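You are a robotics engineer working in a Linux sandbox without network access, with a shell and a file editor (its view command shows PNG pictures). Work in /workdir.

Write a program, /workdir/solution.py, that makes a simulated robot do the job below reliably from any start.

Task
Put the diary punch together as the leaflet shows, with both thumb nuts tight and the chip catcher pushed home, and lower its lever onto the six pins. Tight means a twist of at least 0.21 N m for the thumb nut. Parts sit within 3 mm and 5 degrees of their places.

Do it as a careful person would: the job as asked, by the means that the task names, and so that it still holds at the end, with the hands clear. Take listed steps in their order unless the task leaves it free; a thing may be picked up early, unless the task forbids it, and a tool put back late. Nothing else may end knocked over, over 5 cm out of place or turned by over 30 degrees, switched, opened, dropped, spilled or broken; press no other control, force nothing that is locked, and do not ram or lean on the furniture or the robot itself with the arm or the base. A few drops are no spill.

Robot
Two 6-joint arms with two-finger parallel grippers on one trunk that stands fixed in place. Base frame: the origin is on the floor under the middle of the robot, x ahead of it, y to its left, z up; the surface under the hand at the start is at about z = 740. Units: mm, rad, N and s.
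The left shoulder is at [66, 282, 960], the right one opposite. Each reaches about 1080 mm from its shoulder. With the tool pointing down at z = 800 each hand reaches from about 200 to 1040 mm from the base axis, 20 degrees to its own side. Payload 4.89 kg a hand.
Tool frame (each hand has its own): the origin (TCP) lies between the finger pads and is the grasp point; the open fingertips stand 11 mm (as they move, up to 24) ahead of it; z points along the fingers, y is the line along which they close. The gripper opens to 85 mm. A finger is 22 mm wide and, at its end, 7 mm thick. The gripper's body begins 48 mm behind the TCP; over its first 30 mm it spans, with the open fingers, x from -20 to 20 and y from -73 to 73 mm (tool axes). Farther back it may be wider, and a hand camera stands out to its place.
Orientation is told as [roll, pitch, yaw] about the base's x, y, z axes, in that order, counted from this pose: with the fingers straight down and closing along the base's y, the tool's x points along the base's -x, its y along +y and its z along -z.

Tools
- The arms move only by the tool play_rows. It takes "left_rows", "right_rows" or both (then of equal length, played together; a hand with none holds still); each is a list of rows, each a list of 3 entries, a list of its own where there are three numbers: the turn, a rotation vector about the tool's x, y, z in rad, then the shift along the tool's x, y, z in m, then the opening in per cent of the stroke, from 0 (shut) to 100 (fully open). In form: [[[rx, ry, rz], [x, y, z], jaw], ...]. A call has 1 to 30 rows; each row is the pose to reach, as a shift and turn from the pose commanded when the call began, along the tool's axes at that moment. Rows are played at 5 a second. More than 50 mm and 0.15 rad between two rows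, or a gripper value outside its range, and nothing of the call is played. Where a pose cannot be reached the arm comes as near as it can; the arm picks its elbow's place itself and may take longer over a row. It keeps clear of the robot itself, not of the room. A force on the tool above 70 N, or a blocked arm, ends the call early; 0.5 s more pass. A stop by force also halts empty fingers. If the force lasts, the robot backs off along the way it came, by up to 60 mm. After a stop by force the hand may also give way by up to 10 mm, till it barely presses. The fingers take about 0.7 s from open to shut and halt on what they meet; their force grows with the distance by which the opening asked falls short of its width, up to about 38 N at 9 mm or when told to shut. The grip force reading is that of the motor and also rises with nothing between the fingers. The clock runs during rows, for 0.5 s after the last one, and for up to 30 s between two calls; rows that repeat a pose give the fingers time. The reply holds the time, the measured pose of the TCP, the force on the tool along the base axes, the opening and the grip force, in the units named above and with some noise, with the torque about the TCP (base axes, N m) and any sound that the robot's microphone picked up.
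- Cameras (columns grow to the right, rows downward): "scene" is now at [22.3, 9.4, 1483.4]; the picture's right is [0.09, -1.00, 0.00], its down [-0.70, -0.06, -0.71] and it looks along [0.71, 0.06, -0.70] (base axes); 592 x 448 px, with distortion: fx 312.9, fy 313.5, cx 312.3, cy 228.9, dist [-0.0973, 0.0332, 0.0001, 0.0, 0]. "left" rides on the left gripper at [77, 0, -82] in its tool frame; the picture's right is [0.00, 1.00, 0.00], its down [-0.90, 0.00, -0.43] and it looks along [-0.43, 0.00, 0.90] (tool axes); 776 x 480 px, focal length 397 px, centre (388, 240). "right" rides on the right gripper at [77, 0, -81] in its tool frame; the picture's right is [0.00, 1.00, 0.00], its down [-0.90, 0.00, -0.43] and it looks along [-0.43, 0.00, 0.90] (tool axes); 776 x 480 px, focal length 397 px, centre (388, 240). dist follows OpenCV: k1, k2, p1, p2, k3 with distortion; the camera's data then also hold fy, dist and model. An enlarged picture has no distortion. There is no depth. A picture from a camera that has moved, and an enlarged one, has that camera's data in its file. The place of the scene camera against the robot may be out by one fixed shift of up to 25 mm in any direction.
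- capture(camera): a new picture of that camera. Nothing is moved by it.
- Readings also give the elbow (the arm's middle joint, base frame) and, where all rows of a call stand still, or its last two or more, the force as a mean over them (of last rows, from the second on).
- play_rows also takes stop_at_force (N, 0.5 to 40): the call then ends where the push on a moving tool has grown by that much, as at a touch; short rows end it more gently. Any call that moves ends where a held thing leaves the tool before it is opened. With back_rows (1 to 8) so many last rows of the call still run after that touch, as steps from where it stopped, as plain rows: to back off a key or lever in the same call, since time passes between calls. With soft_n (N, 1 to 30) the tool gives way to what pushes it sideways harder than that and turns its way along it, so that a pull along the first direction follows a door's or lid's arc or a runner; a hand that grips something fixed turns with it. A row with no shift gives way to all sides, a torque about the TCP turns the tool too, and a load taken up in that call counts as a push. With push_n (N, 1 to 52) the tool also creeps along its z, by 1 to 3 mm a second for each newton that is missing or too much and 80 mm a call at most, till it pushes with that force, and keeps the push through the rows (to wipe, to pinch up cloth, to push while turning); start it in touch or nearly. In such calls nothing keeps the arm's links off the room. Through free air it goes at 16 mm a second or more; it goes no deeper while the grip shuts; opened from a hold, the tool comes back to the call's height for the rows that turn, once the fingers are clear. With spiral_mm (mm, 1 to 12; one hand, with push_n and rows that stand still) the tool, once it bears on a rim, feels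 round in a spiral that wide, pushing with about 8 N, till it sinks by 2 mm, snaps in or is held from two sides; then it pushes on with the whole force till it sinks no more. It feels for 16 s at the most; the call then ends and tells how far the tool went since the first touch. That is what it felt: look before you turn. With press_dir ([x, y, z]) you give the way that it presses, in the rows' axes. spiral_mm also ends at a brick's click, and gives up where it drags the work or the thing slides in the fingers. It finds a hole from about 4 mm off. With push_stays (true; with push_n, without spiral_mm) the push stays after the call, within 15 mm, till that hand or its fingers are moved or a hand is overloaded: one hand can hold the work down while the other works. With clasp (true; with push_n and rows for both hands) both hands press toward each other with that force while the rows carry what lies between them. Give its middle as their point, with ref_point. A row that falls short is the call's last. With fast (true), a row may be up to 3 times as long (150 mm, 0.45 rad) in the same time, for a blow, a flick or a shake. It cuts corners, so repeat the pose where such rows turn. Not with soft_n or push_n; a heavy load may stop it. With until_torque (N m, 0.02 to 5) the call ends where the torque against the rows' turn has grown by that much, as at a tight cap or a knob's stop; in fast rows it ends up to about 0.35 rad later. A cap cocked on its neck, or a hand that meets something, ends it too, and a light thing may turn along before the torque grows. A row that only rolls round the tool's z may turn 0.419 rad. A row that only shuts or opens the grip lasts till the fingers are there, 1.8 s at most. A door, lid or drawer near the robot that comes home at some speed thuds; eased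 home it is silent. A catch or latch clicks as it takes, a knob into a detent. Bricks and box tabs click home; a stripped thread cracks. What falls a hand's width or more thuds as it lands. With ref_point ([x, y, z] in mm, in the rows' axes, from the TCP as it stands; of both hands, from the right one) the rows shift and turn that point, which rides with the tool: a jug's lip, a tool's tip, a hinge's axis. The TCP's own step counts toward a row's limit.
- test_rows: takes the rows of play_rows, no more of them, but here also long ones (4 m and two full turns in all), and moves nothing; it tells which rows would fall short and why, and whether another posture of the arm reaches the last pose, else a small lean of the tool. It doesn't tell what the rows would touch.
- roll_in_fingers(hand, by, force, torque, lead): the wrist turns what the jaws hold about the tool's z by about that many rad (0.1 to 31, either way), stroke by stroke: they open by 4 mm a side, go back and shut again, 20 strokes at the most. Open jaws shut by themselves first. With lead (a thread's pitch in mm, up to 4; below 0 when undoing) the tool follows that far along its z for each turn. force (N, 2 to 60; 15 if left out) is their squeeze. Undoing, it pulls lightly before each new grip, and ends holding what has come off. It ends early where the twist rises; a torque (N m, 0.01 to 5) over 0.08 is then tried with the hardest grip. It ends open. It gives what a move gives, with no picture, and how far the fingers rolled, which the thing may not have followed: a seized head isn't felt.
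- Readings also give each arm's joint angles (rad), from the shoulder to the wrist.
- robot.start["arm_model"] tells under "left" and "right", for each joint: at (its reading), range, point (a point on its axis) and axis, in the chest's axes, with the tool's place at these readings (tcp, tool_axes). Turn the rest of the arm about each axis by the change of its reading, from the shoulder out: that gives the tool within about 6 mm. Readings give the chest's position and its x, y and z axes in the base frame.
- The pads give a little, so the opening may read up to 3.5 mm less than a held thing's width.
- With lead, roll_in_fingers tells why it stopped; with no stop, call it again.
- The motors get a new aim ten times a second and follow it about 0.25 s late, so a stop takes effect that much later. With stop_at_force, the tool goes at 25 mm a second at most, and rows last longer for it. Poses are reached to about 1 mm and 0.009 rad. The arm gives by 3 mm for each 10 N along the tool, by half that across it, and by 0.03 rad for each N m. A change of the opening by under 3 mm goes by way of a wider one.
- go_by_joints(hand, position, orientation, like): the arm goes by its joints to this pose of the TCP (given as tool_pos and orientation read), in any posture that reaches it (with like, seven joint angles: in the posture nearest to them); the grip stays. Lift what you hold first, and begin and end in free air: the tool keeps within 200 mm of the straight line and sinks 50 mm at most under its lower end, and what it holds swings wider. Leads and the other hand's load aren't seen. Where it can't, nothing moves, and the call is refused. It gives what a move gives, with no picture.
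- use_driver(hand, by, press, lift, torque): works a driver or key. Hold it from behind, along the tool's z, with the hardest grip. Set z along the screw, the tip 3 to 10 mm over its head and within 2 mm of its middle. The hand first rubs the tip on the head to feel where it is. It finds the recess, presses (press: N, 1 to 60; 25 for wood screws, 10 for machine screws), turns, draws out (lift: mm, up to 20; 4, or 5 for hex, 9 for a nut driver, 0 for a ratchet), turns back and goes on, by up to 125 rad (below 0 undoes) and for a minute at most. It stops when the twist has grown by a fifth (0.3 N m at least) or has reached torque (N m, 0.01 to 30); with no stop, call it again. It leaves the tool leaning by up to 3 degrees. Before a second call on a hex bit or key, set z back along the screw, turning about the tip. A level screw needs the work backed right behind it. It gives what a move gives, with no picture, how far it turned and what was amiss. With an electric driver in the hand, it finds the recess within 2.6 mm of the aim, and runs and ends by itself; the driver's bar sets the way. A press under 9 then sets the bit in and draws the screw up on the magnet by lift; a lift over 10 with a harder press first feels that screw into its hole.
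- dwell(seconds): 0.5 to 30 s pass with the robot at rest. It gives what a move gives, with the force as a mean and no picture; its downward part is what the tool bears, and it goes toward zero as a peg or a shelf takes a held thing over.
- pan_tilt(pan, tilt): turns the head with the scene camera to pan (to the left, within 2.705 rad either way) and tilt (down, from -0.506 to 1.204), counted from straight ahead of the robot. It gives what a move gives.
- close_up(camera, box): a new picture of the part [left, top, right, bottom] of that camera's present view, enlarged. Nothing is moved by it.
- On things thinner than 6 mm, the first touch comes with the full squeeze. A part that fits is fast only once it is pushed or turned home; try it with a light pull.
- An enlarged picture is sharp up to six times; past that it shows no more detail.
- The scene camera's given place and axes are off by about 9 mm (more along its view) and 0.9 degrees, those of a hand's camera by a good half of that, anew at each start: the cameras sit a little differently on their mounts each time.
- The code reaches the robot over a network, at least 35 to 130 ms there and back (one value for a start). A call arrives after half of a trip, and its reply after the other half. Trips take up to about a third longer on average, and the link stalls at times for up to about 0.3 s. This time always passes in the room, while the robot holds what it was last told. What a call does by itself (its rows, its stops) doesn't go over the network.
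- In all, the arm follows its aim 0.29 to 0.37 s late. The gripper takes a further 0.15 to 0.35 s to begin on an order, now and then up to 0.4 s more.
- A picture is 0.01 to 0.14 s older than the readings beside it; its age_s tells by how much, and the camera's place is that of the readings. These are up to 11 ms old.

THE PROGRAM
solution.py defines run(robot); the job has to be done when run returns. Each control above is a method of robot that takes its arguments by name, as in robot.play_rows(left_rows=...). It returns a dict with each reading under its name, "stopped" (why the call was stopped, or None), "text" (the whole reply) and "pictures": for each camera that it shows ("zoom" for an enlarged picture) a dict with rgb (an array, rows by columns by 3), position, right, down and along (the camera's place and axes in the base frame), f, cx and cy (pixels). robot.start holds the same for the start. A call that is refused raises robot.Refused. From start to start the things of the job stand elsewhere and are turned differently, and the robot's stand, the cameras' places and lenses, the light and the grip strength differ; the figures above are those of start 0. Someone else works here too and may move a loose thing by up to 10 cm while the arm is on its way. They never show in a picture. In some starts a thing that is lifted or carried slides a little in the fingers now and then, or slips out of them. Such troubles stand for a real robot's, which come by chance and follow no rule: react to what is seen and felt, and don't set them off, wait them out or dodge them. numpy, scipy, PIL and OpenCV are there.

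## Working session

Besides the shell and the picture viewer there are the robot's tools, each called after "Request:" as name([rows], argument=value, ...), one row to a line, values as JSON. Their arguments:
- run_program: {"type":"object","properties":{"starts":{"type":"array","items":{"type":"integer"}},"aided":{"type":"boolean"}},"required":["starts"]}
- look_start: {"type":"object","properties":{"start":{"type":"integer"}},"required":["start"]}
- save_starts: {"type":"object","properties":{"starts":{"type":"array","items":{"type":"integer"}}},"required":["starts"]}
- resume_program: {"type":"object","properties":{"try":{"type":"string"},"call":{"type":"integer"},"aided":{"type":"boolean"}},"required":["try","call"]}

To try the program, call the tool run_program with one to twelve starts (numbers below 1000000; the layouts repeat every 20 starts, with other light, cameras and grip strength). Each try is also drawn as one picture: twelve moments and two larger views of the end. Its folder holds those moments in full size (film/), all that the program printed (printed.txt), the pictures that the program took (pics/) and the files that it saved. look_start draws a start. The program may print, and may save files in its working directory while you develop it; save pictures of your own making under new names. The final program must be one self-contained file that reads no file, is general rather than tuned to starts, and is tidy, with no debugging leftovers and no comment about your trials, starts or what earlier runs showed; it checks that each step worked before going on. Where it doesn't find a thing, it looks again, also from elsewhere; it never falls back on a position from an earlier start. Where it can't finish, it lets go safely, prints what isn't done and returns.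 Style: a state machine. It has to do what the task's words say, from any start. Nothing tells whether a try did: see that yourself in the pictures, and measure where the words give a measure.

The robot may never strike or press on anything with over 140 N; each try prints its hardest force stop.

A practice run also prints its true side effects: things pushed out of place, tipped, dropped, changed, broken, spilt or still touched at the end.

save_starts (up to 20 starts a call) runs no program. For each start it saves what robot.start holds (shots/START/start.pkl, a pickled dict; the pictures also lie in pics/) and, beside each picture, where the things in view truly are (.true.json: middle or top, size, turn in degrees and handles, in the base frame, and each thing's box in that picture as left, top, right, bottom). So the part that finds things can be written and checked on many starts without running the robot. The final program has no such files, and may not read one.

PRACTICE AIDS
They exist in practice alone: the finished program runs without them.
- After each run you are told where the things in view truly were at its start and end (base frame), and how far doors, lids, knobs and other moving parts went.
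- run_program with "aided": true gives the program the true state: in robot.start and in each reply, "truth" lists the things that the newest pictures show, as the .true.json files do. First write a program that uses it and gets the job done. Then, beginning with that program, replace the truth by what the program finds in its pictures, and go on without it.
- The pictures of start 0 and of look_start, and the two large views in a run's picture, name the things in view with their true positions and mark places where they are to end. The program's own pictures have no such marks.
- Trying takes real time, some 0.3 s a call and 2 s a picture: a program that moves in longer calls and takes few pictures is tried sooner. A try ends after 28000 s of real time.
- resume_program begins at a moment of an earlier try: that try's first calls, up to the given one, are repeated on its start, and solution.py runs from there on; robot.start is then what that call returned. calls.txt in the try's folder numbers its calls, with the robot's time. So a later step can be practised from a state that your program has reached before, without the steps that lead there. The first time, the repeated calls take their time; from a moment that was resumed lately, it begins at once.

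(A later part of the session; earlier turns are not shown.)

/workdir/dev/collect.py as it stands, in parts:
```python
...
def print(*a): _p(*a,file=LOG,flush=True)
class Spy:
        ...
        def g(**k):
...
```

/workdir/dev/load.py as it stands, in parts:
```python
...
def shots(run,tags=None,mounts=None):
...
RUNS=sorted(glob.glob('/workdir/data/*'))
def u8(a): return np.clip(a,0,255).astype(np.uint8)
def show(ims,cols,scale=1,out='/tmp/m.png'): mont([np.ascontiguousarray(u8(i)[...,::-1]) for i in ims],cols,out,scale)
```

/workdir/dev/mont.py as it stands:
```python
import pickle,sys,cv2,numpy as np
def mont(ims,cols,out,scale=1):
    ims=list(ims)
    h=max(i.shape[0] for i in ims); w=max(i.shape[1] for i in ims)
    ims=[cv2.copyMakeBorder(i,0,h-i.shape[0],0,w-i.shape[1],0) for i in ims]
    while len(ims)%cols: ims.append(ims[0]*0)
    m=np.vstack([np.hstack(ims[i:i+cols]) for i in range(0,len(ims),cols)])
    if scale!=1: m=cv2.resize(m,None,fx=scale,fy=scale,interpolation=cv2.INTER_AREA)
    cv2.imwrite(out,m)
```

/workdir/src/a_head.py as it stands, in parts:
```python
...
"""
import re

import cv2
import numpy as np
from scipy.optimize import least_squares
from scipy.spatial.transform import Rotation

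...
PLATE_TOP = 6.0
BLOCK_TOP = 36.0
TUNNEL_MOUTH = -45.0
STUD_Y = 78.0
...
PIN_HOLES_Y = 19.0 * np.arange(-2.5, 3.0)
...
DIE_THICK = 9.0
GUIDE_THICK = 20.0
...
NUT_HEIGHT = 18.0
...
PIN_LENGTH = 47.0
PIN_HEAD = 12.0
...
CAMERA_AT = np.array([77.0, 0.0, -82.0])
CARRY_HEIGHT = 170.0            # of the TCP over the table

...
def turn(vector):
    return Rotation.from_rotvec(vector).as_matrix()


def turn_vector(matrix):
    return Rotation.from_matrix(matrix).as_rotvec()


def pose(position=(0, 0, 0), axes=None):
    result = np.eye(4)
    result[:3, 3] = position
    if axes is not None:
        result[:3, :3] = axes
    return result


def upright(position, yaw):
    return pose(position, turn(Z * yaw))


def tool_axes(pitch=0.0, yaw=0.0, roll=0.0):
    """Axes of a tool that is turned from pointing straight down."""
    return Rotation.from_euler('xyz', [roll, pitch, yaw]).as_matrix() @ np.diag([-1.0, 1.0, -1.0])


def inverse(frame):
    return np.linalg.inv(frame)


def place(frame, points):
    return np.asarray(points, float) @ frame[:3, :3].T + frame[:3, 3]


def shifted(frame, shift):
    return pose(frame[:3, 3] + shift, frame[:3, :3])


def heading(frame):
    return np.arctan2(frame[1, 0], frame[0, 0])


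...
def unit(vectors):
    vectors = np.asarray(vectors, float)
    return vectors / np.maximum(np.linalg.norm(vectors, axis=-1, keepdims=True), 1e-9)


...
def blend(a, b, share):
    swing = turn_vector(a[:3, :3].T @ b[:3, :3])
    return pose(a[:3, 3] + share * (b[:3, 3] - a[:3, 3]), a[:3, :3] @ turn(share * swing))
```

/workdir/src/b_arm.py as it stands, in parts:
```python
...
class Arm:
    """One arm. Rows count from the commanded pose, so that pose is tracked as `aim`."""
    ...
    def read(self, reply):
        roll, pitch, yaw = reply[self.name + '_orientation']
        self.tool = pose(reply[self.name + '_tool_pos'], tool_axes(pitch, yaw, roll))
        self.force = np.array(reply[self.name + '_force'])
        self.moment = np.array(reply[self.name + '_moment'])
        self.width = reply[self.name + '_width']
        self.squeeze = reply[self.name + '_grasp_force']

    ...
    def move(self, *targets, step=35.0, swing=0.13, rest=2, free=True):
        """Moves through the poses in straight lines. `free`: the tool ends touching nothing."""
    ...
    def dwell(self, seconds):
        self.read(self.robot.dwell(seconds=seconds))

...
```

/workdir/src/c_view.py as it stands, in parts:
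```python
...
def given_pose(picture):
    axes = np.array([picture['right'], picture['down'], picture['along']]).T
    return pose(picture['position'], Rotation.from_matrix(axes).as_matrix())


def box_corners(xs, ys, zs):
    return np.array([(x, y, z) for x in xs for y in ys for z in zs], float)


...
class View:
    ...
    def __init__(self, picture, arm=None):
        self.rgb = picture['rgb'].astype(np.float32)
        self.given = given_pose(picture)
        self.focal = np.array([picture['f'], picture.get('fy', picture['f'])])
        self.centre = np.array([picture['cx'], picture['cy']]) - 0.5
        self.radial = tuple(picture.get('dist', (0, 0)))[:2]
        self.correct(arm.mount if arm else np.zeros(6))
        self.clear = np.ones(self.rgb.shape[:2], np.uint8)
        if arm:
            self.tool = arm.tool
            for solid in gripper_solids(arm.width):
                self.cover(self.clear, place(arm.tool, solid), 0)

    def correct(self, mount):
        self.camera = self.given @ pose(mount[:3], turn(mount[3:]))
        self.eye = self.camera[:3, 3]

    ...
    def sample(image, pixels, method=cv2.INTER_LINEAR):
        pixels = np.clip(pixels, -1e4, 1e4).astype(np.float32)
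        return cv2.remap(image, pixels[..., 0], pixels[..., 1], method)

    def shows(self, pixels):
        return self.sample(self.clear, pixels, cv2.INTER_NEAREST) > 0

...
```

```bash
cd /workdir; cat > src/d_sight.py <<'E'
# --------------------------------------------------------------------------
# What the things look like
# --------------------------------------------------------------------------

def cylinder(radius, zs, at=(0, 0), corners=20):
    angles = np.linspace(0, 2 * np.pi, corners, endpoint=False)
    return np.array([(at[0] + radius * np.cos(angle), at[1] + radius * np.sin(angle), z)
                     for z in zs for angle in angles])


def blueness(colours):
    return colours[..., 2] - colours[..., 1]


def redness(colours):
    return colours[..., 0] - colours[..., 1]


def yellowness(colours):
    return 100 * np.log((colours[..., 1] + 15) / (colours[..., 2] + 15))


def darkness(colours):
    return -80 * np.log(colours.mean(-1) + 15)


@dataclass
class Thing:
    """A thing's looks.

    `outlines`: pairs of convex solids and a shade that is higher within their joint
    outline than outside it (None: any contrast). The first one is searched for from
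    above, at the height `level`, within `margin` of it or else on the `face`.
    """
    name: str
    outlines: list
    level: float
    yaws: np.ndarray
    grain: float
    margin: float = 0.0
    face: np.ndarray = None


def bar(name, thickness, outline):
    holes = ([cylinder(3.4, [thickness], (0, y)) for y in PIN_HOLES_Y]
             + [cylinder(4.65, [thickness], (0, y)) for y in (-STUD_Y, STUD_Y)])
    return Thing(name, [(holes, darkness), outline], thickness, np.radians(np.arange(-90, 90, 2)),
                 grain=1.25, face=box_corners((-11, 11), (-88, 88), [thickness]))


PUNCH = Thing('punch', [([
    box_corners((-125, 95), (-100, 100), (0, PLATE_TOP)),
    box_corners((TUNNEL_MOUTH, 80), (-96, 96), (0, BLOCK_TOP)),
    box_corners((53, 77), (20, 33), (0, 114)),
    box_corners((53, 77), (-33, -20), (0, 114))], blueness)],
    level=15, yaws=np.radians(np.arange(-42, 43, 3)), grain=4, margin=30)
CATCHER = Thing('chip catcher', [([
    box_corners((-33, 33), (-60, 60), (0, 20)),
    box_corners((-55, -30), (-9, 9), (0, 20))], redness)],
    level=12, yaws=np.radians(np.arange(-180, 180, 5)), grain=2, margin=12)
DIE = bar('die plate', DIE_THICK, ([box_corners((-15, 15), (-92, 92), (0, DIE_THICK))], darkness))
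GUIDE = bar('pin guide', GUIDE_THICK, ([box_corners((-15, 15), (-92, 92), [GUIDE_THICK])], None))
NUT = Thing('thumb nut', [
    ([cylinder(13.8, (3, NUT_HEIGHT))], darkness),
    ([cylinder(4.2, [NUT_HEIGHT])], darkness)],
    level=11, yaws=np.zeros(1), grain=1, margin=9)
PIN = Thing('pin', [
    ([cylinder(6, (PIN_LENGTH - PIN_HEAD, PIN_LENGTH))], yellowness),
    ([cylinder(5.7, [PIN_LENGTH])], None)],
    level=PIN_LENGTH - PIN_HEAD / 2, yaws=np.zeros(1), grain=0.75, margin=6)


# --------------------------------------------------------------------------
# Finding and measuring them
# --------------------------------------------------------------------------

def top_view(view, middle, half, grain):
    """The picture laid out flat on a level square. Gives its points, colours and what is seen."""
    steps = np.arange(-half, half + grain, grain)
    points = middle + np.stack([*np.meshgrid(steps, steps), np.zeros((len(steps),) * 2)], -1)
    pixels = view.pixels(points)
    return points, view.sample(view.rgb, pixels), view.shows(pixels)


def stencil(solids, yaw, grain, size):
    mask = np.zeros((2 * size + 1,) * 2, np.uint8)
    for solid in solids:
        corners = (solid @ turn(Z * yaw).T)[:, :2] / grain + size
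        cv2.fillConvexPoly(mask, cv2.convexHull(np.round(16 * corners).astype(np.int32)), 1, shift=4)
    return mask


def spot(view, thing, middle, half, most=4):
    """Rough poses of things like this one that stand on a level square, best first."""
    solids, shade = thing.outlines[0]
    points, colours, seen = top_view(view, middle + Z * thing.level, half, thing.grain)
    if not seen.any():
        return []
    shades = shade(colours)
    shades = np.where(seen, shades - np.median(shades[seen]), 0).astype(np.float32)
    size = int((np.linalg.norm(np.vstack(solids)[:, :2], axis=1).max() + 10 + thing.margin) / thing.grain)

    def mean(image, mask):
        return cv2.filter2D(image, -1, mask.astype(np.float32) / mask.sum(), borderType=cv2.BORDER_CONSTANT)

    best, best_yaw = np.zeros_like(shades), np.zeros_like(shades)
    for yaw in thing.yaws:
        inside = stencil(solids, yaw, thing.grain, size)
        if thing.face is None:
            window = cv2.distanceTransform(1 - inside, cv2.DIST_L2, 3) * thing.grain < thing.margin
        else:
            window = stencil([thing.face], yaw, thing.grain, size)
        share, level = inside.sum() / window.sum(), mean(shades, window)
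        scatter = np.sqrt(np.maximum(mean(shades ** 2, window) - level ** 2, 0) + 3.0 ** 2)
        likeness = (mean(shades, inside) - level) * np.sqrt(share / (1 - share)) / scatter
        best_yaw[likeness > best] = yaw
        best = np.maximum(best, likeness)
    found = []
    while len(found) < most and best.max() > 0.45:
        peak = np.unravel_index(best.argmax(), best.shape)
        found.append(upright(points[peak] - Z * thing.level, best_yaw[peak]))
        found[-1][3, 0] = 0
        spot.scores.append(best.max())
        best[np.linalg.norm(points - points[peak], axis=-1) < 22] = 0
    return found
spot.scores = []


def trace(view, frame, solids):
    """Points of the solids on their joint outline in a picture, with its outward normals."""
    points, normals, borders = [], [], []
    for solid in solids:
        pixels = view.pixels(place(frame, solid))
        order = cv2.convexHull(pixels.astype(np.float32), returnPoints=False)[:, 0]
        corners, pixels = solid[order], pixels[order]
        sides = np.roll(pixels, -1, 0) - pixels
        outward = unit(sides[:, ::-1] * (1, -1))
        ends = np.concatenate([[0], np.cumsum(np.linalg.norm(sides, axis=1))])
        along = np.linspace(0, ends[-1], int(np.clip(ends[-1] / 3, 16, 300)), endpoint=False) + 0.01
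        side = np.clip(np.searchsorted(ends, along) - 1, 0, len(sides) - 1)
        share = (along - ends[side]) / np.maximum(np.diff(ends)[side], 1e-6)
        points.append(corners[side] + share[:, None] * (np.roll(corners, -1, 0) - corners)[side])
        normals.append(outward[side])
        borders.append((outward, (outward * pixels).sum(1)))
    points, normals = np.vstack(points), np.vstack(normals)
    outside = view.pixels(place(frame, points)) + 1.5 * normals
    free = view.shows(outside[None])[0]
    for outward, offsets in borders:
        free &= (outside @ outward.T > offsets).any(1)
    return points[free], normals[free]


def nearby_edges(view, pixels, normals, shade, reach):
    """Where the picture has an edge within `reach` pixels along each normal, and how strong."""
    step = max(reach / 12, 0.5)
    offsets = step * np.arange(-round(reach / step) - 3, round(reach / step) + 4)
    lines = pixels[:, None] + offsets[:, None] * normals[:, None]
    colours = view.sample(view.rgb, lines)
    if shade is None:
        drop = np.linalg.norm(colours[:, :-4] - colours[:, 4:], axis=-1) / 2
    else:
        drop = shade(colours[:, :-4]) - shade(colours[:, 4:])
    seen = view.shows(lines)
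    drop, offsets = drop * (seen[:, :-4] & seen[:, 4:]), offsets[2:-2]
    peaks = (drop[:, 1:-1] >= drop[:, :-2]) & (drop[:, 1:-1] >= drop[:, 2:])
    merit = drop[:, 1:-1] * peaks * (1 - 0.5 * (offsets[1:-1] / offsets[-1]) ** 2)
    rows, best = np.arange(len(drop)), merit.argmax(1) + 1
    before, peak, after = drop[rows, best - 1], drop[rows, best], drop[rows, best + 1]
    offset = offsets[best] + step * np.clip((after - before) / (2 * (2 * peak - before - after) + 1e-6), -1, 1)
    return pixels + offset[:, None] * normals, merit.max(1)


@dataclass
class Sighting:
    """A measured pose, with the share of each outline that the pictures bear out."""
    frame: np.ndarray
    support: list
    mount: np.ndarray = None


def measure(views, thing, guess, spread, reach, calibrate=False):
    """Fits a thing's outlines to the edges in the pictures.

    `spread`: how far off the guess may be along and about its own axes. `reach`: how
    far from their places the edges are looked for. With `calibrate` the way that
    the camera sits on its mount is fitted too.
    """
    spread = np.concatenate([spread, MOUNT_SPREAD if calibrate else []])
    state = np.zeros(len(spread))

    def frame_at(state):
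        change = state * spread
        if calibrate:
            for view in views:
                view.correct(change[6:])
        return guess @ pose(change[:3], turn(change[3:6]))

    def misses(state):
        frame = frame_at(state)
        return np.concatenate([((view.pixels(place(frame, points)) - edges) * normals).sum(1) / scale
                               for view, scale, points, normals, edges in matches])

    for reach in np.geomspace(reach, 1.0, 5):
        frame, matches, strengths, owners = frame_at(state), [], [], []
        for view in views:
            scale = view.scale(place(frame, Z * thing.level))
            for number, (solids, shade) in enumerate(thing.outlines):
                points, normals = trace(view, frame, solids)
                if len(points):
                    edges, strength = nearby_edges(view, view.pixels(place(frame, points)), normals,
                                                   shade, max(reach * scale, 2.0))
                    matches.append((view, scale, points, normals, edges))
                    strengths.append(strength)
                    owners += [number] * len(points)
        if not matches:
            return Sighting(guess, [0.0] * len(thing.outlines))
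        strengths, owners = np.concatenate(strengths), np.array(owners)
        for _ in range(3):
            miss = misses(state)
            slopes = np.array([misses(state + 1e-3 * nudge) - miss for nudge in np.eye(len(state))]) / 1e-3
            weights = np.clip(strengths / 12, 0, 1) ** 2 / (1 + (miss / (0.3 * reach)) ** 2) / reach ** 2
            state = state - np.linalg.solve((slopes * weights) @ slopes.T + np.eye(len(state)),
                                            (slopes * weights) @ miss + state)
    scales = np.concatenate([np.full(len(points), scale) for _, scale, points, _, _ in matches])
    borne_out = (np.abs(misses(state)) < 0.3 + 0.6 / scales) & (strengths > 5)
    support = [borne_out[owners == number].sum() / max((owners == number).sum(), 16)
               for number in range(len(thing.outlines))]
    measure.debug = matches, misses(state), strengths
    return Sighting(frame_at(state), support, (state * spread)[6:])

E
python3 - <<'E'
s=open('/workdir/src/a_head.py').read()
s=s.replace("import re\n","from dataclasses import dataclass\n").replace("from scipy.optimize import least_squares\n","")
s=s.replace("CARRY_HEIGHT","MOUNT_SPREAD = (4, 4, 4, 0.012, 0.012, 0.012)\nCARRY_HEIGHT")
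open('/workdir/src/a_head.py','w').write(s)
s=open('/workdir/src/c_view.py').read()
s=s.replace("self.rgb = picture['rgb'].astype(np.float32)","self.rgb = cv2.GaussianBlur(picture['rgb'].astype(np.float32), (0, 0), 0.6)")
open('/workdir/src/c_view.py','w').write(s)
E
cat >> dev/load.py <<'E'
P0=upright([815,50,740],0)
def draw(v,thing,frame,im=None,col=(255,0,255)):
    im=u8(v.rgb).copy() if im is None else im
    for solids,_ in thing.outlines:
        p,n=trace(v,frame,solids)
        for q in v.pixels(place(frame,p)): cv2.circle(im,(int(round(q[0])),int(round(q[1]))),0,col,-1)
    return im
E
cat > dev/t_cal.py <<'E'
exec(open('/workdir/dev/load.py').read())
for run in RUNS:
    vs=shots(run,['calib'],{})
    if not vs: continue
    M={}
    for cam in('left','right'):
        w=[v for v in vs if v.cam==cam]
        t=time.time(); g=spot(w[0],PUNCH,np.array([800,50,740.]),300,1)
        s=measure(w,PUNCH,g[0],(10,10,5,0,0,.05),14,True)
        print(run[-7:],cam[0],round(spot.scores[-1],2),g[0][:2,3]-[815,50],s.frame[:3,3]-P0[:3,3],round(np.degrees(heading(s.frame)),2),np.array(s.support),s.mount[:3],np.degrees(s.mount[3:]),round(time.time()-t,1))
        M[cam]=s.mount
    pickle.dump(M,open(run+'/mounts.pkl','wb'))
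E
python3 dev/t_cal.py
```

```text
_start2 l 0.9 [ 1. -4.] [-0.65 -0.81  1.38] -0.08 [0.73] [1.58 1.24 2.61] [ 0.29 -0.09 -0.23] 1.1
_start2 r 0.91 [1. 0.] [-0.56  0.35  0.56] -0.09 [0.75] [ 3.27 -2.7  -1.41] [-0.07 -0.39  0.13] 1.1
_start3 l 0.89 [ 1. -4.] [0.15 0.2  1.41] 0.31 [0.75] [ 1.69 -2.34  1.72] [ 0.03  0.22 -0.24] 1.2
_start3 r 0.85 [1. 4.] [ 0.36 -0.71  0.15] -0.18 [0.75] [-4.93  2.99 -5.84] [-0.06  0.01  0.18] 1.1
_start4 l 0.87 [-3.  0.] [0.6  0.22 1.2 ] 0.0 [0.74] [-0.97  2.64  1.25] [-0.08 -0.08  0.1 ] 1.1
_start4 r 0.88 [ 1. -4.] [ 0.82 -0.45  0.06] -0.02 [0.73] [ 1.58 -1.21  4.43] [ 0.11  0.59 -1.01] 1.1
_start5 l 0.88 [5. 0.] [-0.18 -0.15  1.74] 0.31 [0.77] [-1.1  -3.63 -2.75] [ 0.14 -0.09  0.27] 1.1
_start5 r 0.88 [5. 0.] [ 0.29 -0.75  0.49] -0.06 [0.77] [ 0.83 -4.43  1.74] [ 0.2  -0.2   0.04] 1.1
start10 l 0.88 [ 5. -4.] [-0.91 -0.47  1.83] 0.32 [0.78] [ 1.26 -6.75  5.63] [ 0.08  0.13 -0.09] 1.1
start10 r 0.89 [1. 0.] [-0.61  0.73  0.58] 0.02 [0.78] [ 1.31 -4.49  2.25] [-0.21 -0.04  0.26] 1.1
start11 l 0.87 [-3.  8.] [-0.46 -0.71  1.44] -0.03 [0.76] [-7.35 -0.34 13.8 ] [-0.09 -0.09 -0.05] 1.4
start11 r 0.89 [-3.  0.] [-0.14  0.22  0.02] -0.05 [0.75] [ 1.68  2.05 -0.95] [-0.13 -0.14 -0.12] 1.3
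start12 l 0.86 [5. 4.] [-0.5  -0.63  1.42] 0.04 [0.77] [-1.27 -2.33 -4.13] [-0.09 -0.22 -0.05] 1.2
start12 r 0.86 [ 5. -8.] [-0.51  0.58  0.56] 0.02 [0.77] [ 3.49 -2.91 -8.12] [0.12 0.45 0.2 ] 1.1
start13 l 0.89 [ 1. -4.] [-0.45 -0.07  1.89] 0.25 [0.75] [ 2.05 -2.65  2.31] [-0.36  0.31 -0.07] 1.1
start13 r 0.85 [5. 0.] [0.3  0.22 0.6 ] 0.04 [0.76] [ 1.47 -1.94 -8.63] [-0.32  0.06  0.31] 1.1
start14 l 0.89 [5. 8.] [ 0.21 -0.19  1.5 ] -0.16 [0.76] [-2.44 -4.58  7.96] [ 0.11 -0.88 -0.21] 1.1
start14 r 0.88 [-3.  0.] [-0.83 -0.07 -0.11] -0.1 [0.74] [ 0.84 -0.38  2.2 ] [-0.38  0.1  -0.1 ] 1.1
start15 l 0.87 [ 5. -4.] [ 0.49 -1.53  1.97] 0.03 [0.76] [ 0.14 -1.33 -7.66] [-0.12  0.28 -0.03] 1.1
start15 r 0.89 [1. 4.] [-0.43 -0.54  0.45] 0.06 [0.76] [-2.09 -1.85 -0.23] [-0.21 -0.54 -0.24] 1.1
_start6 l 0.87 [1. 0.] [-0.3  -1.27  1.52] 0.24 [0.74] [-3.42  3.6  -3.03] [0.34 0.06 0.06] 1.1
_start6 r 0.88 [ 1. -4.] [-1.16 -0.52  0.32] 0.07 [0.74] [ 0.05 -1.19 -3.  ] [ 0.08  0.24 -0.18] 1.1
_start7 l 0.87 [1. 4.] [0.01 0.36 2.08] 0.14 [0.73] [-0.74 -0.81 -3.43] [-0.69 -0.22 -0.24] 1.1
_start7 r 0.85 [ 1. -4.] [ 0.95 -0.1   0.46] 0.02 [0.78] [ 3.73  1.42 -8.42] [-0.32 -0.03 -0.47] 1.1
_start8 l 0.87 [1. 0.] [-0.11 -0.03  1.3 ] 0.16 [0.74] [-2.07  1.89 -5.68] [-0.18  0.17 -0.51] 1.1
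_start8 r 0.84 [ 5. -4.] [ 0.53 -0.49 -0.21] 0.08 [0.75] [  1.22   1.42 -12.07] [ 0.1   0.05 -0.27] 1.1
_start9 l 0.9 [5. 0.] [ 0.27 -0.14  1.23] 0.06 [0.78] [ 0.09 -3.81 -2.15] [ 0.03 -0.08 -0.11] 1.1
_start9 r 0.9 [ 1. -4.] [0.88 0.07 0.72] 0.1 [0.76] [ 1.04  0.37 -1.45] [-0.2   0.53 -0.06] 1.1
```

```bash
cd /workdir; cat >> dev/load.py <<'E'
def resid(v,k=2,box=None):
    im=cv2.resize(u8(v.rgb),None,fx=k,fy=k,interpolation=cv2.INTER_CUBIC)
    ms,miss,st=measure.debug; i=0
    for view,scale,points,normals,edges in ms:
        m=miss[i:i+len(points)]; i+=len(points)
        if view is not v: continue
        for e,n,d in zip(edges,normals,m):
            a=(e+n*d*scale+0.5)*k-0.5; b=a-n*d*10*k
            cv2.line(im,tuple(int(round(x)) for x in a),tuple(int(round(x)) for x in b),(255,255,0) if d<0 else (255,0,255),1)
    return im
E
python3 - <<'E'
exec(open('/workdir/dev/load.py').read())
w=[v for v in shots('018_start13',['calib'],{}) if v.cam=='left']
s=measure(w,PUNCH,P0,(10,10,5,0,0,.05),14,True)
show([resid(v,1) for v in w],2)
E
```

```text
(no output)
```

View /tmp/m.png

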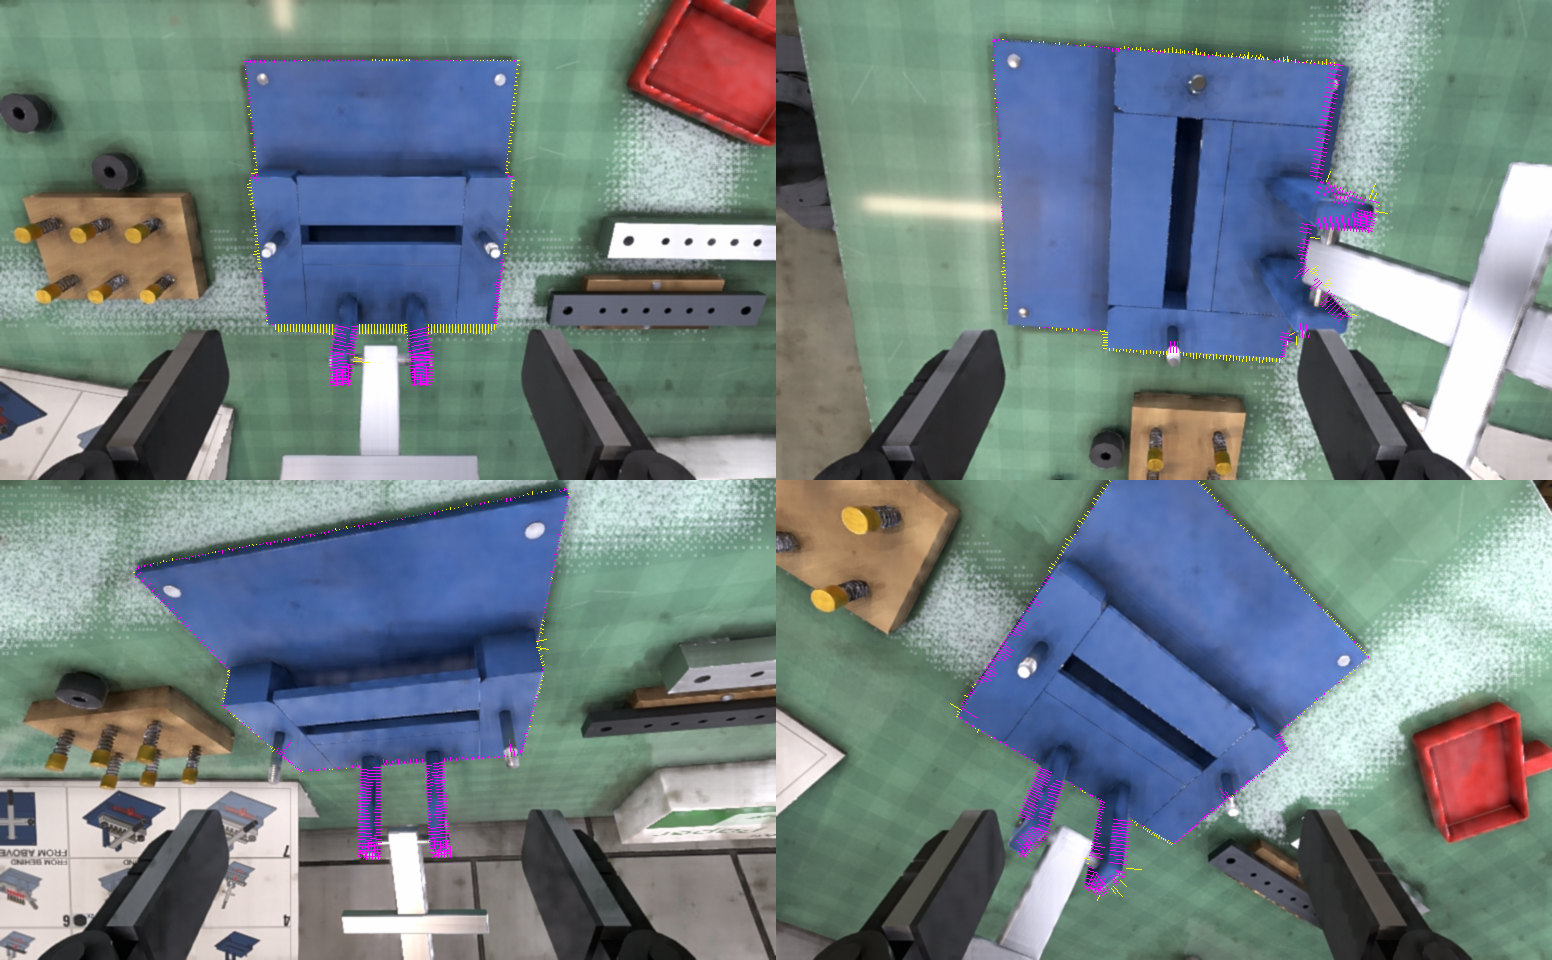

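```bash
cd /workdir; python3 - <<'E'
s=open('/workdir/src/d_sight.py').read()
s=s.replace('''def cylinder(''','''def bevelled(xs, ys, zs, bevel):
    spans = np.array([xs, ys, zs], float)
    return np.vstack([box_corners(*(spans + np.outer(1 - axis, (bevel, -bevel)))) for axis in np.eye(3)])


def cylinder(''',1)
open('/workdir/src/d_sight.py','w').write(s)
E
cat > dev/t_dims.py <<'E'
exec(open('/workdir/dev/load.py').read())
from scipy.optimize import least_squares
names='px0 px1 py pt pb bx0 bx1 by bt bb qx0 qx1 qy0 qy1 qt qb sx0 sx1 sy scx scy scz scr'.split()
d0=np.array([-125,100,100,6,1,-45,80,96,36,1,53,77,21,33,114,1.5,-8,8,62,-113,88,7,4.])
def model(d):
    px0,px1,py,pt,pb,bx0,bx1,by,bt,bb,qx0,qx1,qy0,qy1,qt,qb,sx0,sx1,sy,scx,scy,scz,scr=d
    return [([bevelled((px0,px1),(-py,py),(0,pt),pb),bevelled((bx0,bx1),(-by,by),(0,bt),bb),bevelled((qx0,qx1),(qy0,qy1),(0,qt),qb),bevelled((qx0,qx1),(-qy1,-qy0),(0,qt),qb)],blueness),
      ([box_corners((sx0,sx1),(-sy,sy),[bt])],darkness),
      ([cylinder(scr,[scz],(scx,y)) for y in(scy,-scy)],redness)]
def sd(v,solids,e):
    out=[]
    for s in solids:
        px=v.pixels(place(P0,s)); px=px[cv2.convexHull(px.astype(np.float32),returnPoints=False)[:,0]]
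        sides=np.roll(px,-1,0)-px; ok=np.linalg.norm(sides,axis=1)>1e-3; o=unit(sides[:,::-1]*(1,-1))[ok]
        out.append((e@o.T-(o*px[ok]).sum(1)).max(1))
    return np.min(out,0)
sets=[]
for run in RUNS[::2]:
    vs=shots(run,['calib'],{})
    for cam in('left','right'):
        w=[v for v in vs if v.cam==cam]
        if w: sets.append(w)
d=d0.copy()
for it in range(3):
    PUNCH.outlines=model(d); data=[]; ms=[]
    for w in sets:
        s=measure(w,PUNCH,P0,(0,0,0,0,0,0),14,True); ms.append(s.mount); row=[]
        for v in w:
            for k,(sol,sh) in enumerate(PUNCH.outlines):
                p,n=trace(v,P0,sol)
                if len(p):
                    e,st=nearby_edges(v,v.pixels(place(P0,p)),n,sh,3.5); row.append((v,k,e[st>10][::2]))
        data.append(row)
    ms=np.array(ms)
    def res(i,d,m):
        M=model(d)
        for v in sets[i]: v.correct(m)
        return np.concatenate([sd(v,M[k][0],e) for v,k,e in data[i]])
    for gn in range(4):
        N=len(d)+6*len(sets); H=np.zeros((N,N)); g=np.zeros(N); allr=[]
        for i in range(len(sets)):
            x=np.r_[d,ms[i]]; r=res(i,d,ms[i]); allr.append(r); st=np.r_[np.full(len(d)+3,.02),np.full(3,1e-4)]
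            J=np.array([(res(i,(x+e)[:len(d)],(x+e)[len(d):])-r)/e.sum() for e in np.diag(st)]); w=1/(1+(r/.4)**2)
            ix=np.r_[np.arange(len(d)),len(d)+6*i+np.arange(6)]; H[np.ix_(ix,ix)]+=(J*w)@J.T; g[ix]+=(J*w)@r
        H[:len(d),:len(d)]+=np.eye(len(d))*1; g[:len(d)]+=(d-d0)*1
        dx=-np.linalg.solve(H,g); d=d+dx[:len(d)]; ms=ms+dx[len(d):].reshape(-1,6)
    print(np.median(np.abs(np.concatenate(allr))),' '.join(f'{n}={x:.2f}' for n,x in zip(names,d)))
PUNCH.outlines=model(d)
E=[]
for run in RUNS:
    vs=shots(run,['calib'],{})
    for cam in('left','right'):
        w=[v for v in vs if v.cam==cam]
        if not w: continue
        s=measure(w,PUNCH,P0,(10,10,5,0,0,.05),14,True); E.append(np.r_[s.frame[:3,3]-P0[:3,3],np.degrees(heading(s.frame)),s.support])
E=np.array(E); print(E[::2].mean(0),E[::2].std(0)); print(E[1::2].mean(0),E[1::2].std(0))
show([resid(v,1) for v in w],2)
E
python3 dev/t_dims.py
```

```text
0.3338625885949966 px0=-125.22 px1=100.26 py=100.26 pt=6.75 pb=1.03 bx0=-44.89 bx1=80.24 by=96.17 bt=36.42 bb=0.41 qx0=52.30 qx1=78.07 qy0=20.50 qy1=31.89 qt=113.11 qb=1.80 sx0=-7.67 sx1=7.69 sy=62.06 scx=-112.35 scy=88.20 scz=6.96 scr=4.18
0.3244232054045355 px0=-125.25 px1=100.28 py=100.30 pt=6.94 pb=1.06 bx0=-44.89 bx1=80.32 by=96.23 bt=36.54 bb=0.37 qx0=52.23 qx1=78.24 qy0=20.42 qy1=31.87 qt=113.24 qb=2.02 sx0=-7.60 sx1=7.64 sy=62.10 scx=-112.29 scy=88.31 scz=6.98 scr=4.22
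0.3253210543959142 px0=-125.23 px1=100.27 py=100.29 pt=7.04 pb=1.09 bx0=-44.89 bx1=80.33 by=96.22 bt=36.57 bb=0.37 qx0=52.12 qx1=78.24 qy0=20.41 qy1=31.85 qt=113.32 qb=2.05 sx0=-7.58 sx1=7.64 sy=62.10 scx=-112.28 scy=88.31 scz=7.04 scr=4.21
[-0.18 -0.26  0.44  0.03  0.95  0.97  0.98] [0.41 0.53 0.22 0.12 0.02 0.03 0.02]
[-0.02 -0.16 -0.65  0.04  0.94  0.92  0.97] [0.64 0.46 0.26 0.06 0.02 0.02 0.03]
```

```bash
cd /workdir; python3 - <<'E'
exec(open('/workdir/dev/load.py').read())
np.set_printoptions(precision=3)
for run in ('018_start13','018_start9'):
  vs=shots(run,['calib','survey'],{})
  print({k:x for k,x in vs[1].picture.items() if k!='rgb'})
  for v in vs[:10]:
    m=inverse(v.tool)@v.given; print(v.cam,m[:3,3],np.degrees(turn_vector(m[:3,:3]@Rotation.from_euler('zy',[90,-25.5],degrees=True).as_matrix().T)),v.picture['age_s'],v.picture['f'])
E
```

```text
{'position': array([ 795.6,  109.5, 1023.6]), 'right': array([ 0.998,  0.071, -0.001]), 'down': array([ 0.068, -0.954,  0.292]), 'along': array([ 0.02 , -0.291, -0.956]), 'f': 396.8, 'cx': 388.0, 'cy': 240.0, 'age_s': 0.036}
left [ 77.316   0.302 -82.229] [ 0.003  0.051 -0.035] 0.017 396.8
left [ 77.557  -0.098 -82.364] [ 0.071  0.041 -0.047] 0.036 396.8
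left [ 76.639   0.386 -82.546] [ 0.03   0.091 -0.075] 0.031 396.8
left [ 76.835   0.726 -82.344] [-0.001  0.075 -0.098] 0.031 396.8
left [ 77.224   0.476 -82.527] [-0.033  0.041 -0.048] 0.034 396.8
right [ 76.307   0.313 -81.19 ] [ 0.008  0.02  -0.078] 0.032 396.8
right [ 76.464  -0.375 -81.447] [ 0.01  -0.046 -0.059] 0.021 396.8
right [ 76.327   0.067 -80.874] [-0.071  0.049 -0.059] 0.043 396.8
right [ 76.879   0.647 -81.242] [ 0.059 -0.009  0.006] 0.02 396.8
right [ 76.288   0.554 -81.409] [-0.043  0.033 -0.033] 0.02 396.8
{'position': array([ 796.3,  108.7, 1023.7]), 'right': array([ 0.998,  0.07 , -0.002]), 'down': array([ 0.067, -0.954,  0.293]), 'along': array([ 0.019, -0.292, -0.956]), 'f': 396.8, 'cx': 388.0, 'cy': 240.0, 'age_s': 0.038}
left [ 77.354   0.328 -81.917] [ 0.073 -0.072  0.029] 0.033 396.8
left [ 77.353  -0.177 -82.394] [-0.01  -0.02   0.026] 0.038 396.8
left [ 76.737   0.533 -82.089] [ 0.023 -0.071  0.015] 0.052 396.8
left [ 76.404  -0.071 -82.138] [ 0.038  0.041 -0.025] 0.047 396.8
left [ 77.389   0.207 -82.308] [-0.006 -0.044  0.034] 0.041 396.8
right [ 76.548   0.214 -81.537] [ 0.006  0.003 -0.028] 0.034 396.8
right [ 76.747  -0.531 -81.105] [ 0.018 -0.014  0.04 ] 0.048 396.8
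right [ 76.516   0.515 -81.142] [ 0.032 -0.03  -0.009] 0.053 396.8
right [ 76.667   0.88  -81.357] [ 0.054 -0.013  0.041] 0.044 396.8
right [ 76.39    0.338 -81.429] [ 0.068 -0.038  0.024] 0.048 396.8
```

View /tmp/m.png

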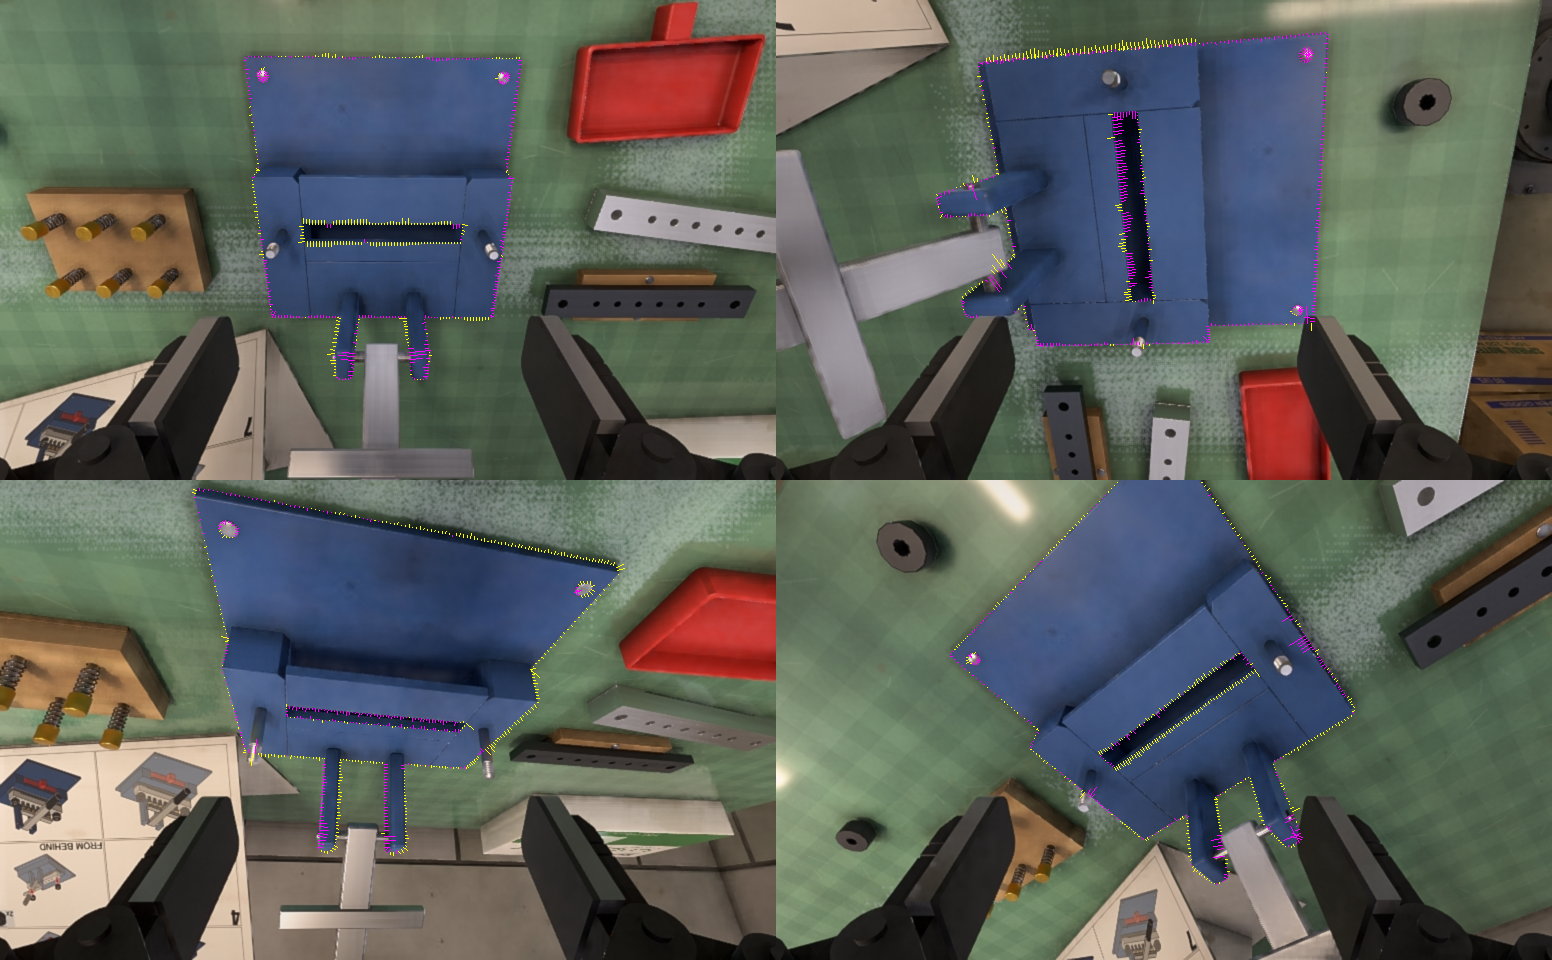

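```bash
cd /workdir; cat > dev/exp.py <<'E'

np.set_printoptions(suppress=True,precision=2)
def run(robot):
    a=Arm(robot,'left')
    def viewpose(pt,dist,pitch,yaw):
        A=tool_axes(pitch,yaw); return pose(np.array(pt)-A@(CAMERA_AT+dist*unit([-0.36,0,0.93])),A)
    for dist,pitch,yaw in ((320,0.1,0),(270,0.15,-1.5),(270,-0.65,-0.2),(280,-0.1,0.7)):
        T=viewpose([800,50,760],dist,pitch,yaw); a.move(shifted(T,Z*30),T)
        for k in range(3):
            r=robot.capture(camera='left'); g=given_pose(r['pictures']['left'])
            if k==0 and yaw==0: print(list(r.keys()),r['text'][:300])
            print(k,a.tool[:3,3]-T[:3,3],g[:3,3],(inverse(a.tool)@g)[:3,3]); a.dwell(0.5)
E
cat src/a_head.py src/b_arm.py src/c_view.py dev/exp.py > solution.py
```

```text
(no output)
```

Request:
run_program(starts=[13])

```text
start 13: the program ran to its end; ended at 28 s after 28 calls; force stops 0; side effects: none; picture: runs/019_start13/film.png
truly, at the start (base frame, mm): chip catcher middle [688.0, 305.0, 750.0], turned -111.0 degrees; die plate middle [890.0, 290.0, 756.0], turned -90.0 degrees; pin guide middle [827.0, 330.0, 750.0], turned -91.0 degrees; punch pin middle [810.0, -130.0, 768.0], turned -90.0 degrees; punch pin middle [810.0, -170.0, 768.0], turned -90.0 degrees; punch pin middle [810.0, -210.0, 768.0], turned -90.0 degrees; punch pin middle [860.0, -130.0, 768.0], turned -90.0 degrees; punch pin middle [860.0, -170.0, 768.0], turned -90.0 degrees; punch pin middle [860.0, -210.0, 768.0], turned -90.0 degrees; thumb nut middle [770.0, -160.0, 749.0], turned -84.0 degrees; thumb nut middle [727.0, -216.0, 749.0], turned -88.0 degrees
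truly, at the end (base frame, mm): chip catcher middle [688.0, 305.0, 750.0], turned -111.0 degrees; die plate middle [890.0, 290.0, 756.0], turned -90.0 degrees; pin guide middle [827.0, 330.0, 750.0], turned -91.0 degrees; punch pin middle [810.0, -130.0, 768.0], turned -90.0 degrees; punch pin middle [810.0, -170.0, 768.0], turned -90.0 degrees; punch pin middle [810.0, -210.0, 768.0], turned -90.0 degrees; punch pin middle [860.0, -130.0, 768.0], turned -90.0 degrees; punch pin middle [860.0, -170.0, 768.0], turned -90.0 degrees; punch pin middle [860.0, -210.0, 768.0], turned -90.0 degrees; thumb nut middle [770.0, -160.0, 749.0], turned -84.0 degrees; thumb nut middle [727.0, -216.0, 749.0], turned -88.0 degrees; diary punch lever middle [940.0, 50.0, 927.0], turned to 125.0 degrees (shut 0.0, open 125.0)
truly, parts that move: diary punch lever turns from 0 (shut) to 125 (open) degrees: 125 at the start, 125 to 125 on the way, 125 at the end
['stopped', 'text', 'taken', 'pictures'] taken
0 [-0.38 -0.4   0.21] [ 714.3   49.9 1068.8] [ 77.18   0.6  -82.1 ]
1 [-0.38 -0.3   0.21] [ 714.2   50.  1068.9] [ 77.29   0.6  -82.19]
2 [-0.38 -0.3   0.21] [ 714.2   50.  1068.9] [ 77.29   0.6  -82.19]
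0 [-0.06  1.32 -0.15] [ 795.5  110.2 1023.8] [ 77.36  -0.12 -82.37]
1 [-0.16  1.32 -0.05] [ 795.4  110.2 1023.9] [ 77.36  -0.12 -82.37]
2 [-0.16  1.32 -0.05] [ 795.4  110.2 1023.9] [ 77.36  -0.12 -82.37]
0 [ 0.28 -0.45  0.02] [574.8  95.5 902.2] [ 76.92   0.13 -82.43]
1 [ 0.28 -0.45  0.22] [574.9  95.5 902.3] [ 76.9    0.15 -82.29]
2 [ 0.28 -0.45  0.12] [574.9  95.5 902.3] [ 76.84   0.15 -82.37]
0 [-0.1  -0.25  0.38] [ 702.7  -30.6 1010.6] [ 76.75   0.66 -82.14]
1 [-0.1  -0.25  0.38] [ 702.7  -30.6 1010.6] [ 76.75   0.66 -82.14]
2 [-0.1  -0.25  0.38] [ 702.8  -30.6 1010.6] [ 76.68   0.59 -82.13]
```

```bash
cd /workdir; python3 - <<'E'
s=open('/workdir/src/d_sight.py').read()
a=s.index("PUNCH = Thing("); b=s.index("CATCHER = Thing(")
s=s[:a]+'''PUNCH = Thing('punch', [
    ([bevelled((-125.2, 100.2), (-100.2, 100.2), (0, 6.8), 1),
      bevelled((TUNNEL_MOUTH, 80.2), (-96.2, 96.2), (0, 36.4), 0.4),
      bevelled((52.2, 78), (20.4, 31.9), (0, 113.2), 2),
      bevelled((52.2, 78), (-31.9, -20.4), (0, 113.2), 2)], blueness),
    ([box_corners((-7.6, 7.6), (-62, 62), [36.4])], darkness),
    ([cylinder(4.2, [7], (-112.3, y)) for y in (-88.2, 88.2)], redness)],
    level=15, yaws=np.radians(np.arange(-42, 43, 3)), grain=4, margin=30)
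'''+s[b:]
open('/workdir/src/d_sight.py','w').write(s)
E
cat > dev/t_cal2.py <<'E'
exec(open('/workdir/dev/load.py').read())
sets={'left':[],'right':[]}
for run in RUNS:
    vs=shots(run,['calib'],{})
    for cam in sets:
        w=[v for v in vs if v.cam==cam]
        if w: sets[cam].append(w)
for mode in (0,0.5,1,2,-1):
  for cam in sets:
    E=[]
    for w in sets[cam]:
        for v in w:
            if not hasattr(v,'g0'): v.g0=v.given
        m=inverse(w[0].tool)@w[0].g0
        for v in w: v.given=blend(v.g0,v.tool@m,mode)
        s=measure(w,PUNCH,P0,(10,10,5,0,0,.05),14,True); E.append(np.r_[s.frame[:3,3]-P0[:3,3],np.degrees(heading(s.frame)),np.median(np.abs(measure.debug[1]))])
    E=np.array(E); print(mode,cam,E.mean(0),E.std(0))
E
python3 dev/t_cal2.py
```

```text
0 left [-0.14 -0.26  0.57  0.02  0.16] [0.41 0.53 0.22 0.12 0.02]
0 right [ 0.02 -0.15 -0.53  0.06  0.16] [0.64 0.46 0.26 0.06 0.03]
0.5 left [-0.05 -0.29  0.11  0.    0.15] [0.22 0.26 0.18 0.09 0.02]
0.5 right [ 0.01 -0.22 -0.44  0.02  0.15] [0.35 0.25 0.21 0.08 0.03]
1 left [ 0.05 -0.31 -0.35 -0.03  0.16] [0.13 0.13 0.36 0.15 0.03]
1 right [-0.01 -0.3  -0.35 -0.01  0.16] [0.18 0.15 0.25 0.11 0.03]
2 left [ 0.27 -0.35 -1.28 -0.07  0.21] [0.49 0.63 0.85 0.32 0.02]
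2 right [-0.05 -0.48 -0.16 -0.08  0.21] [0.67 0.49 0.48 0.19 0.04]
-1 left [-0.33 -0.18  1.49  0.06  0.21] [0.82 1.08 0.62 0.31 0.03]
-1 right [ 0.05 -0.03 -0.75  0.12  0.21] [1.25 0.89 0.53 0.1  0.03]
```

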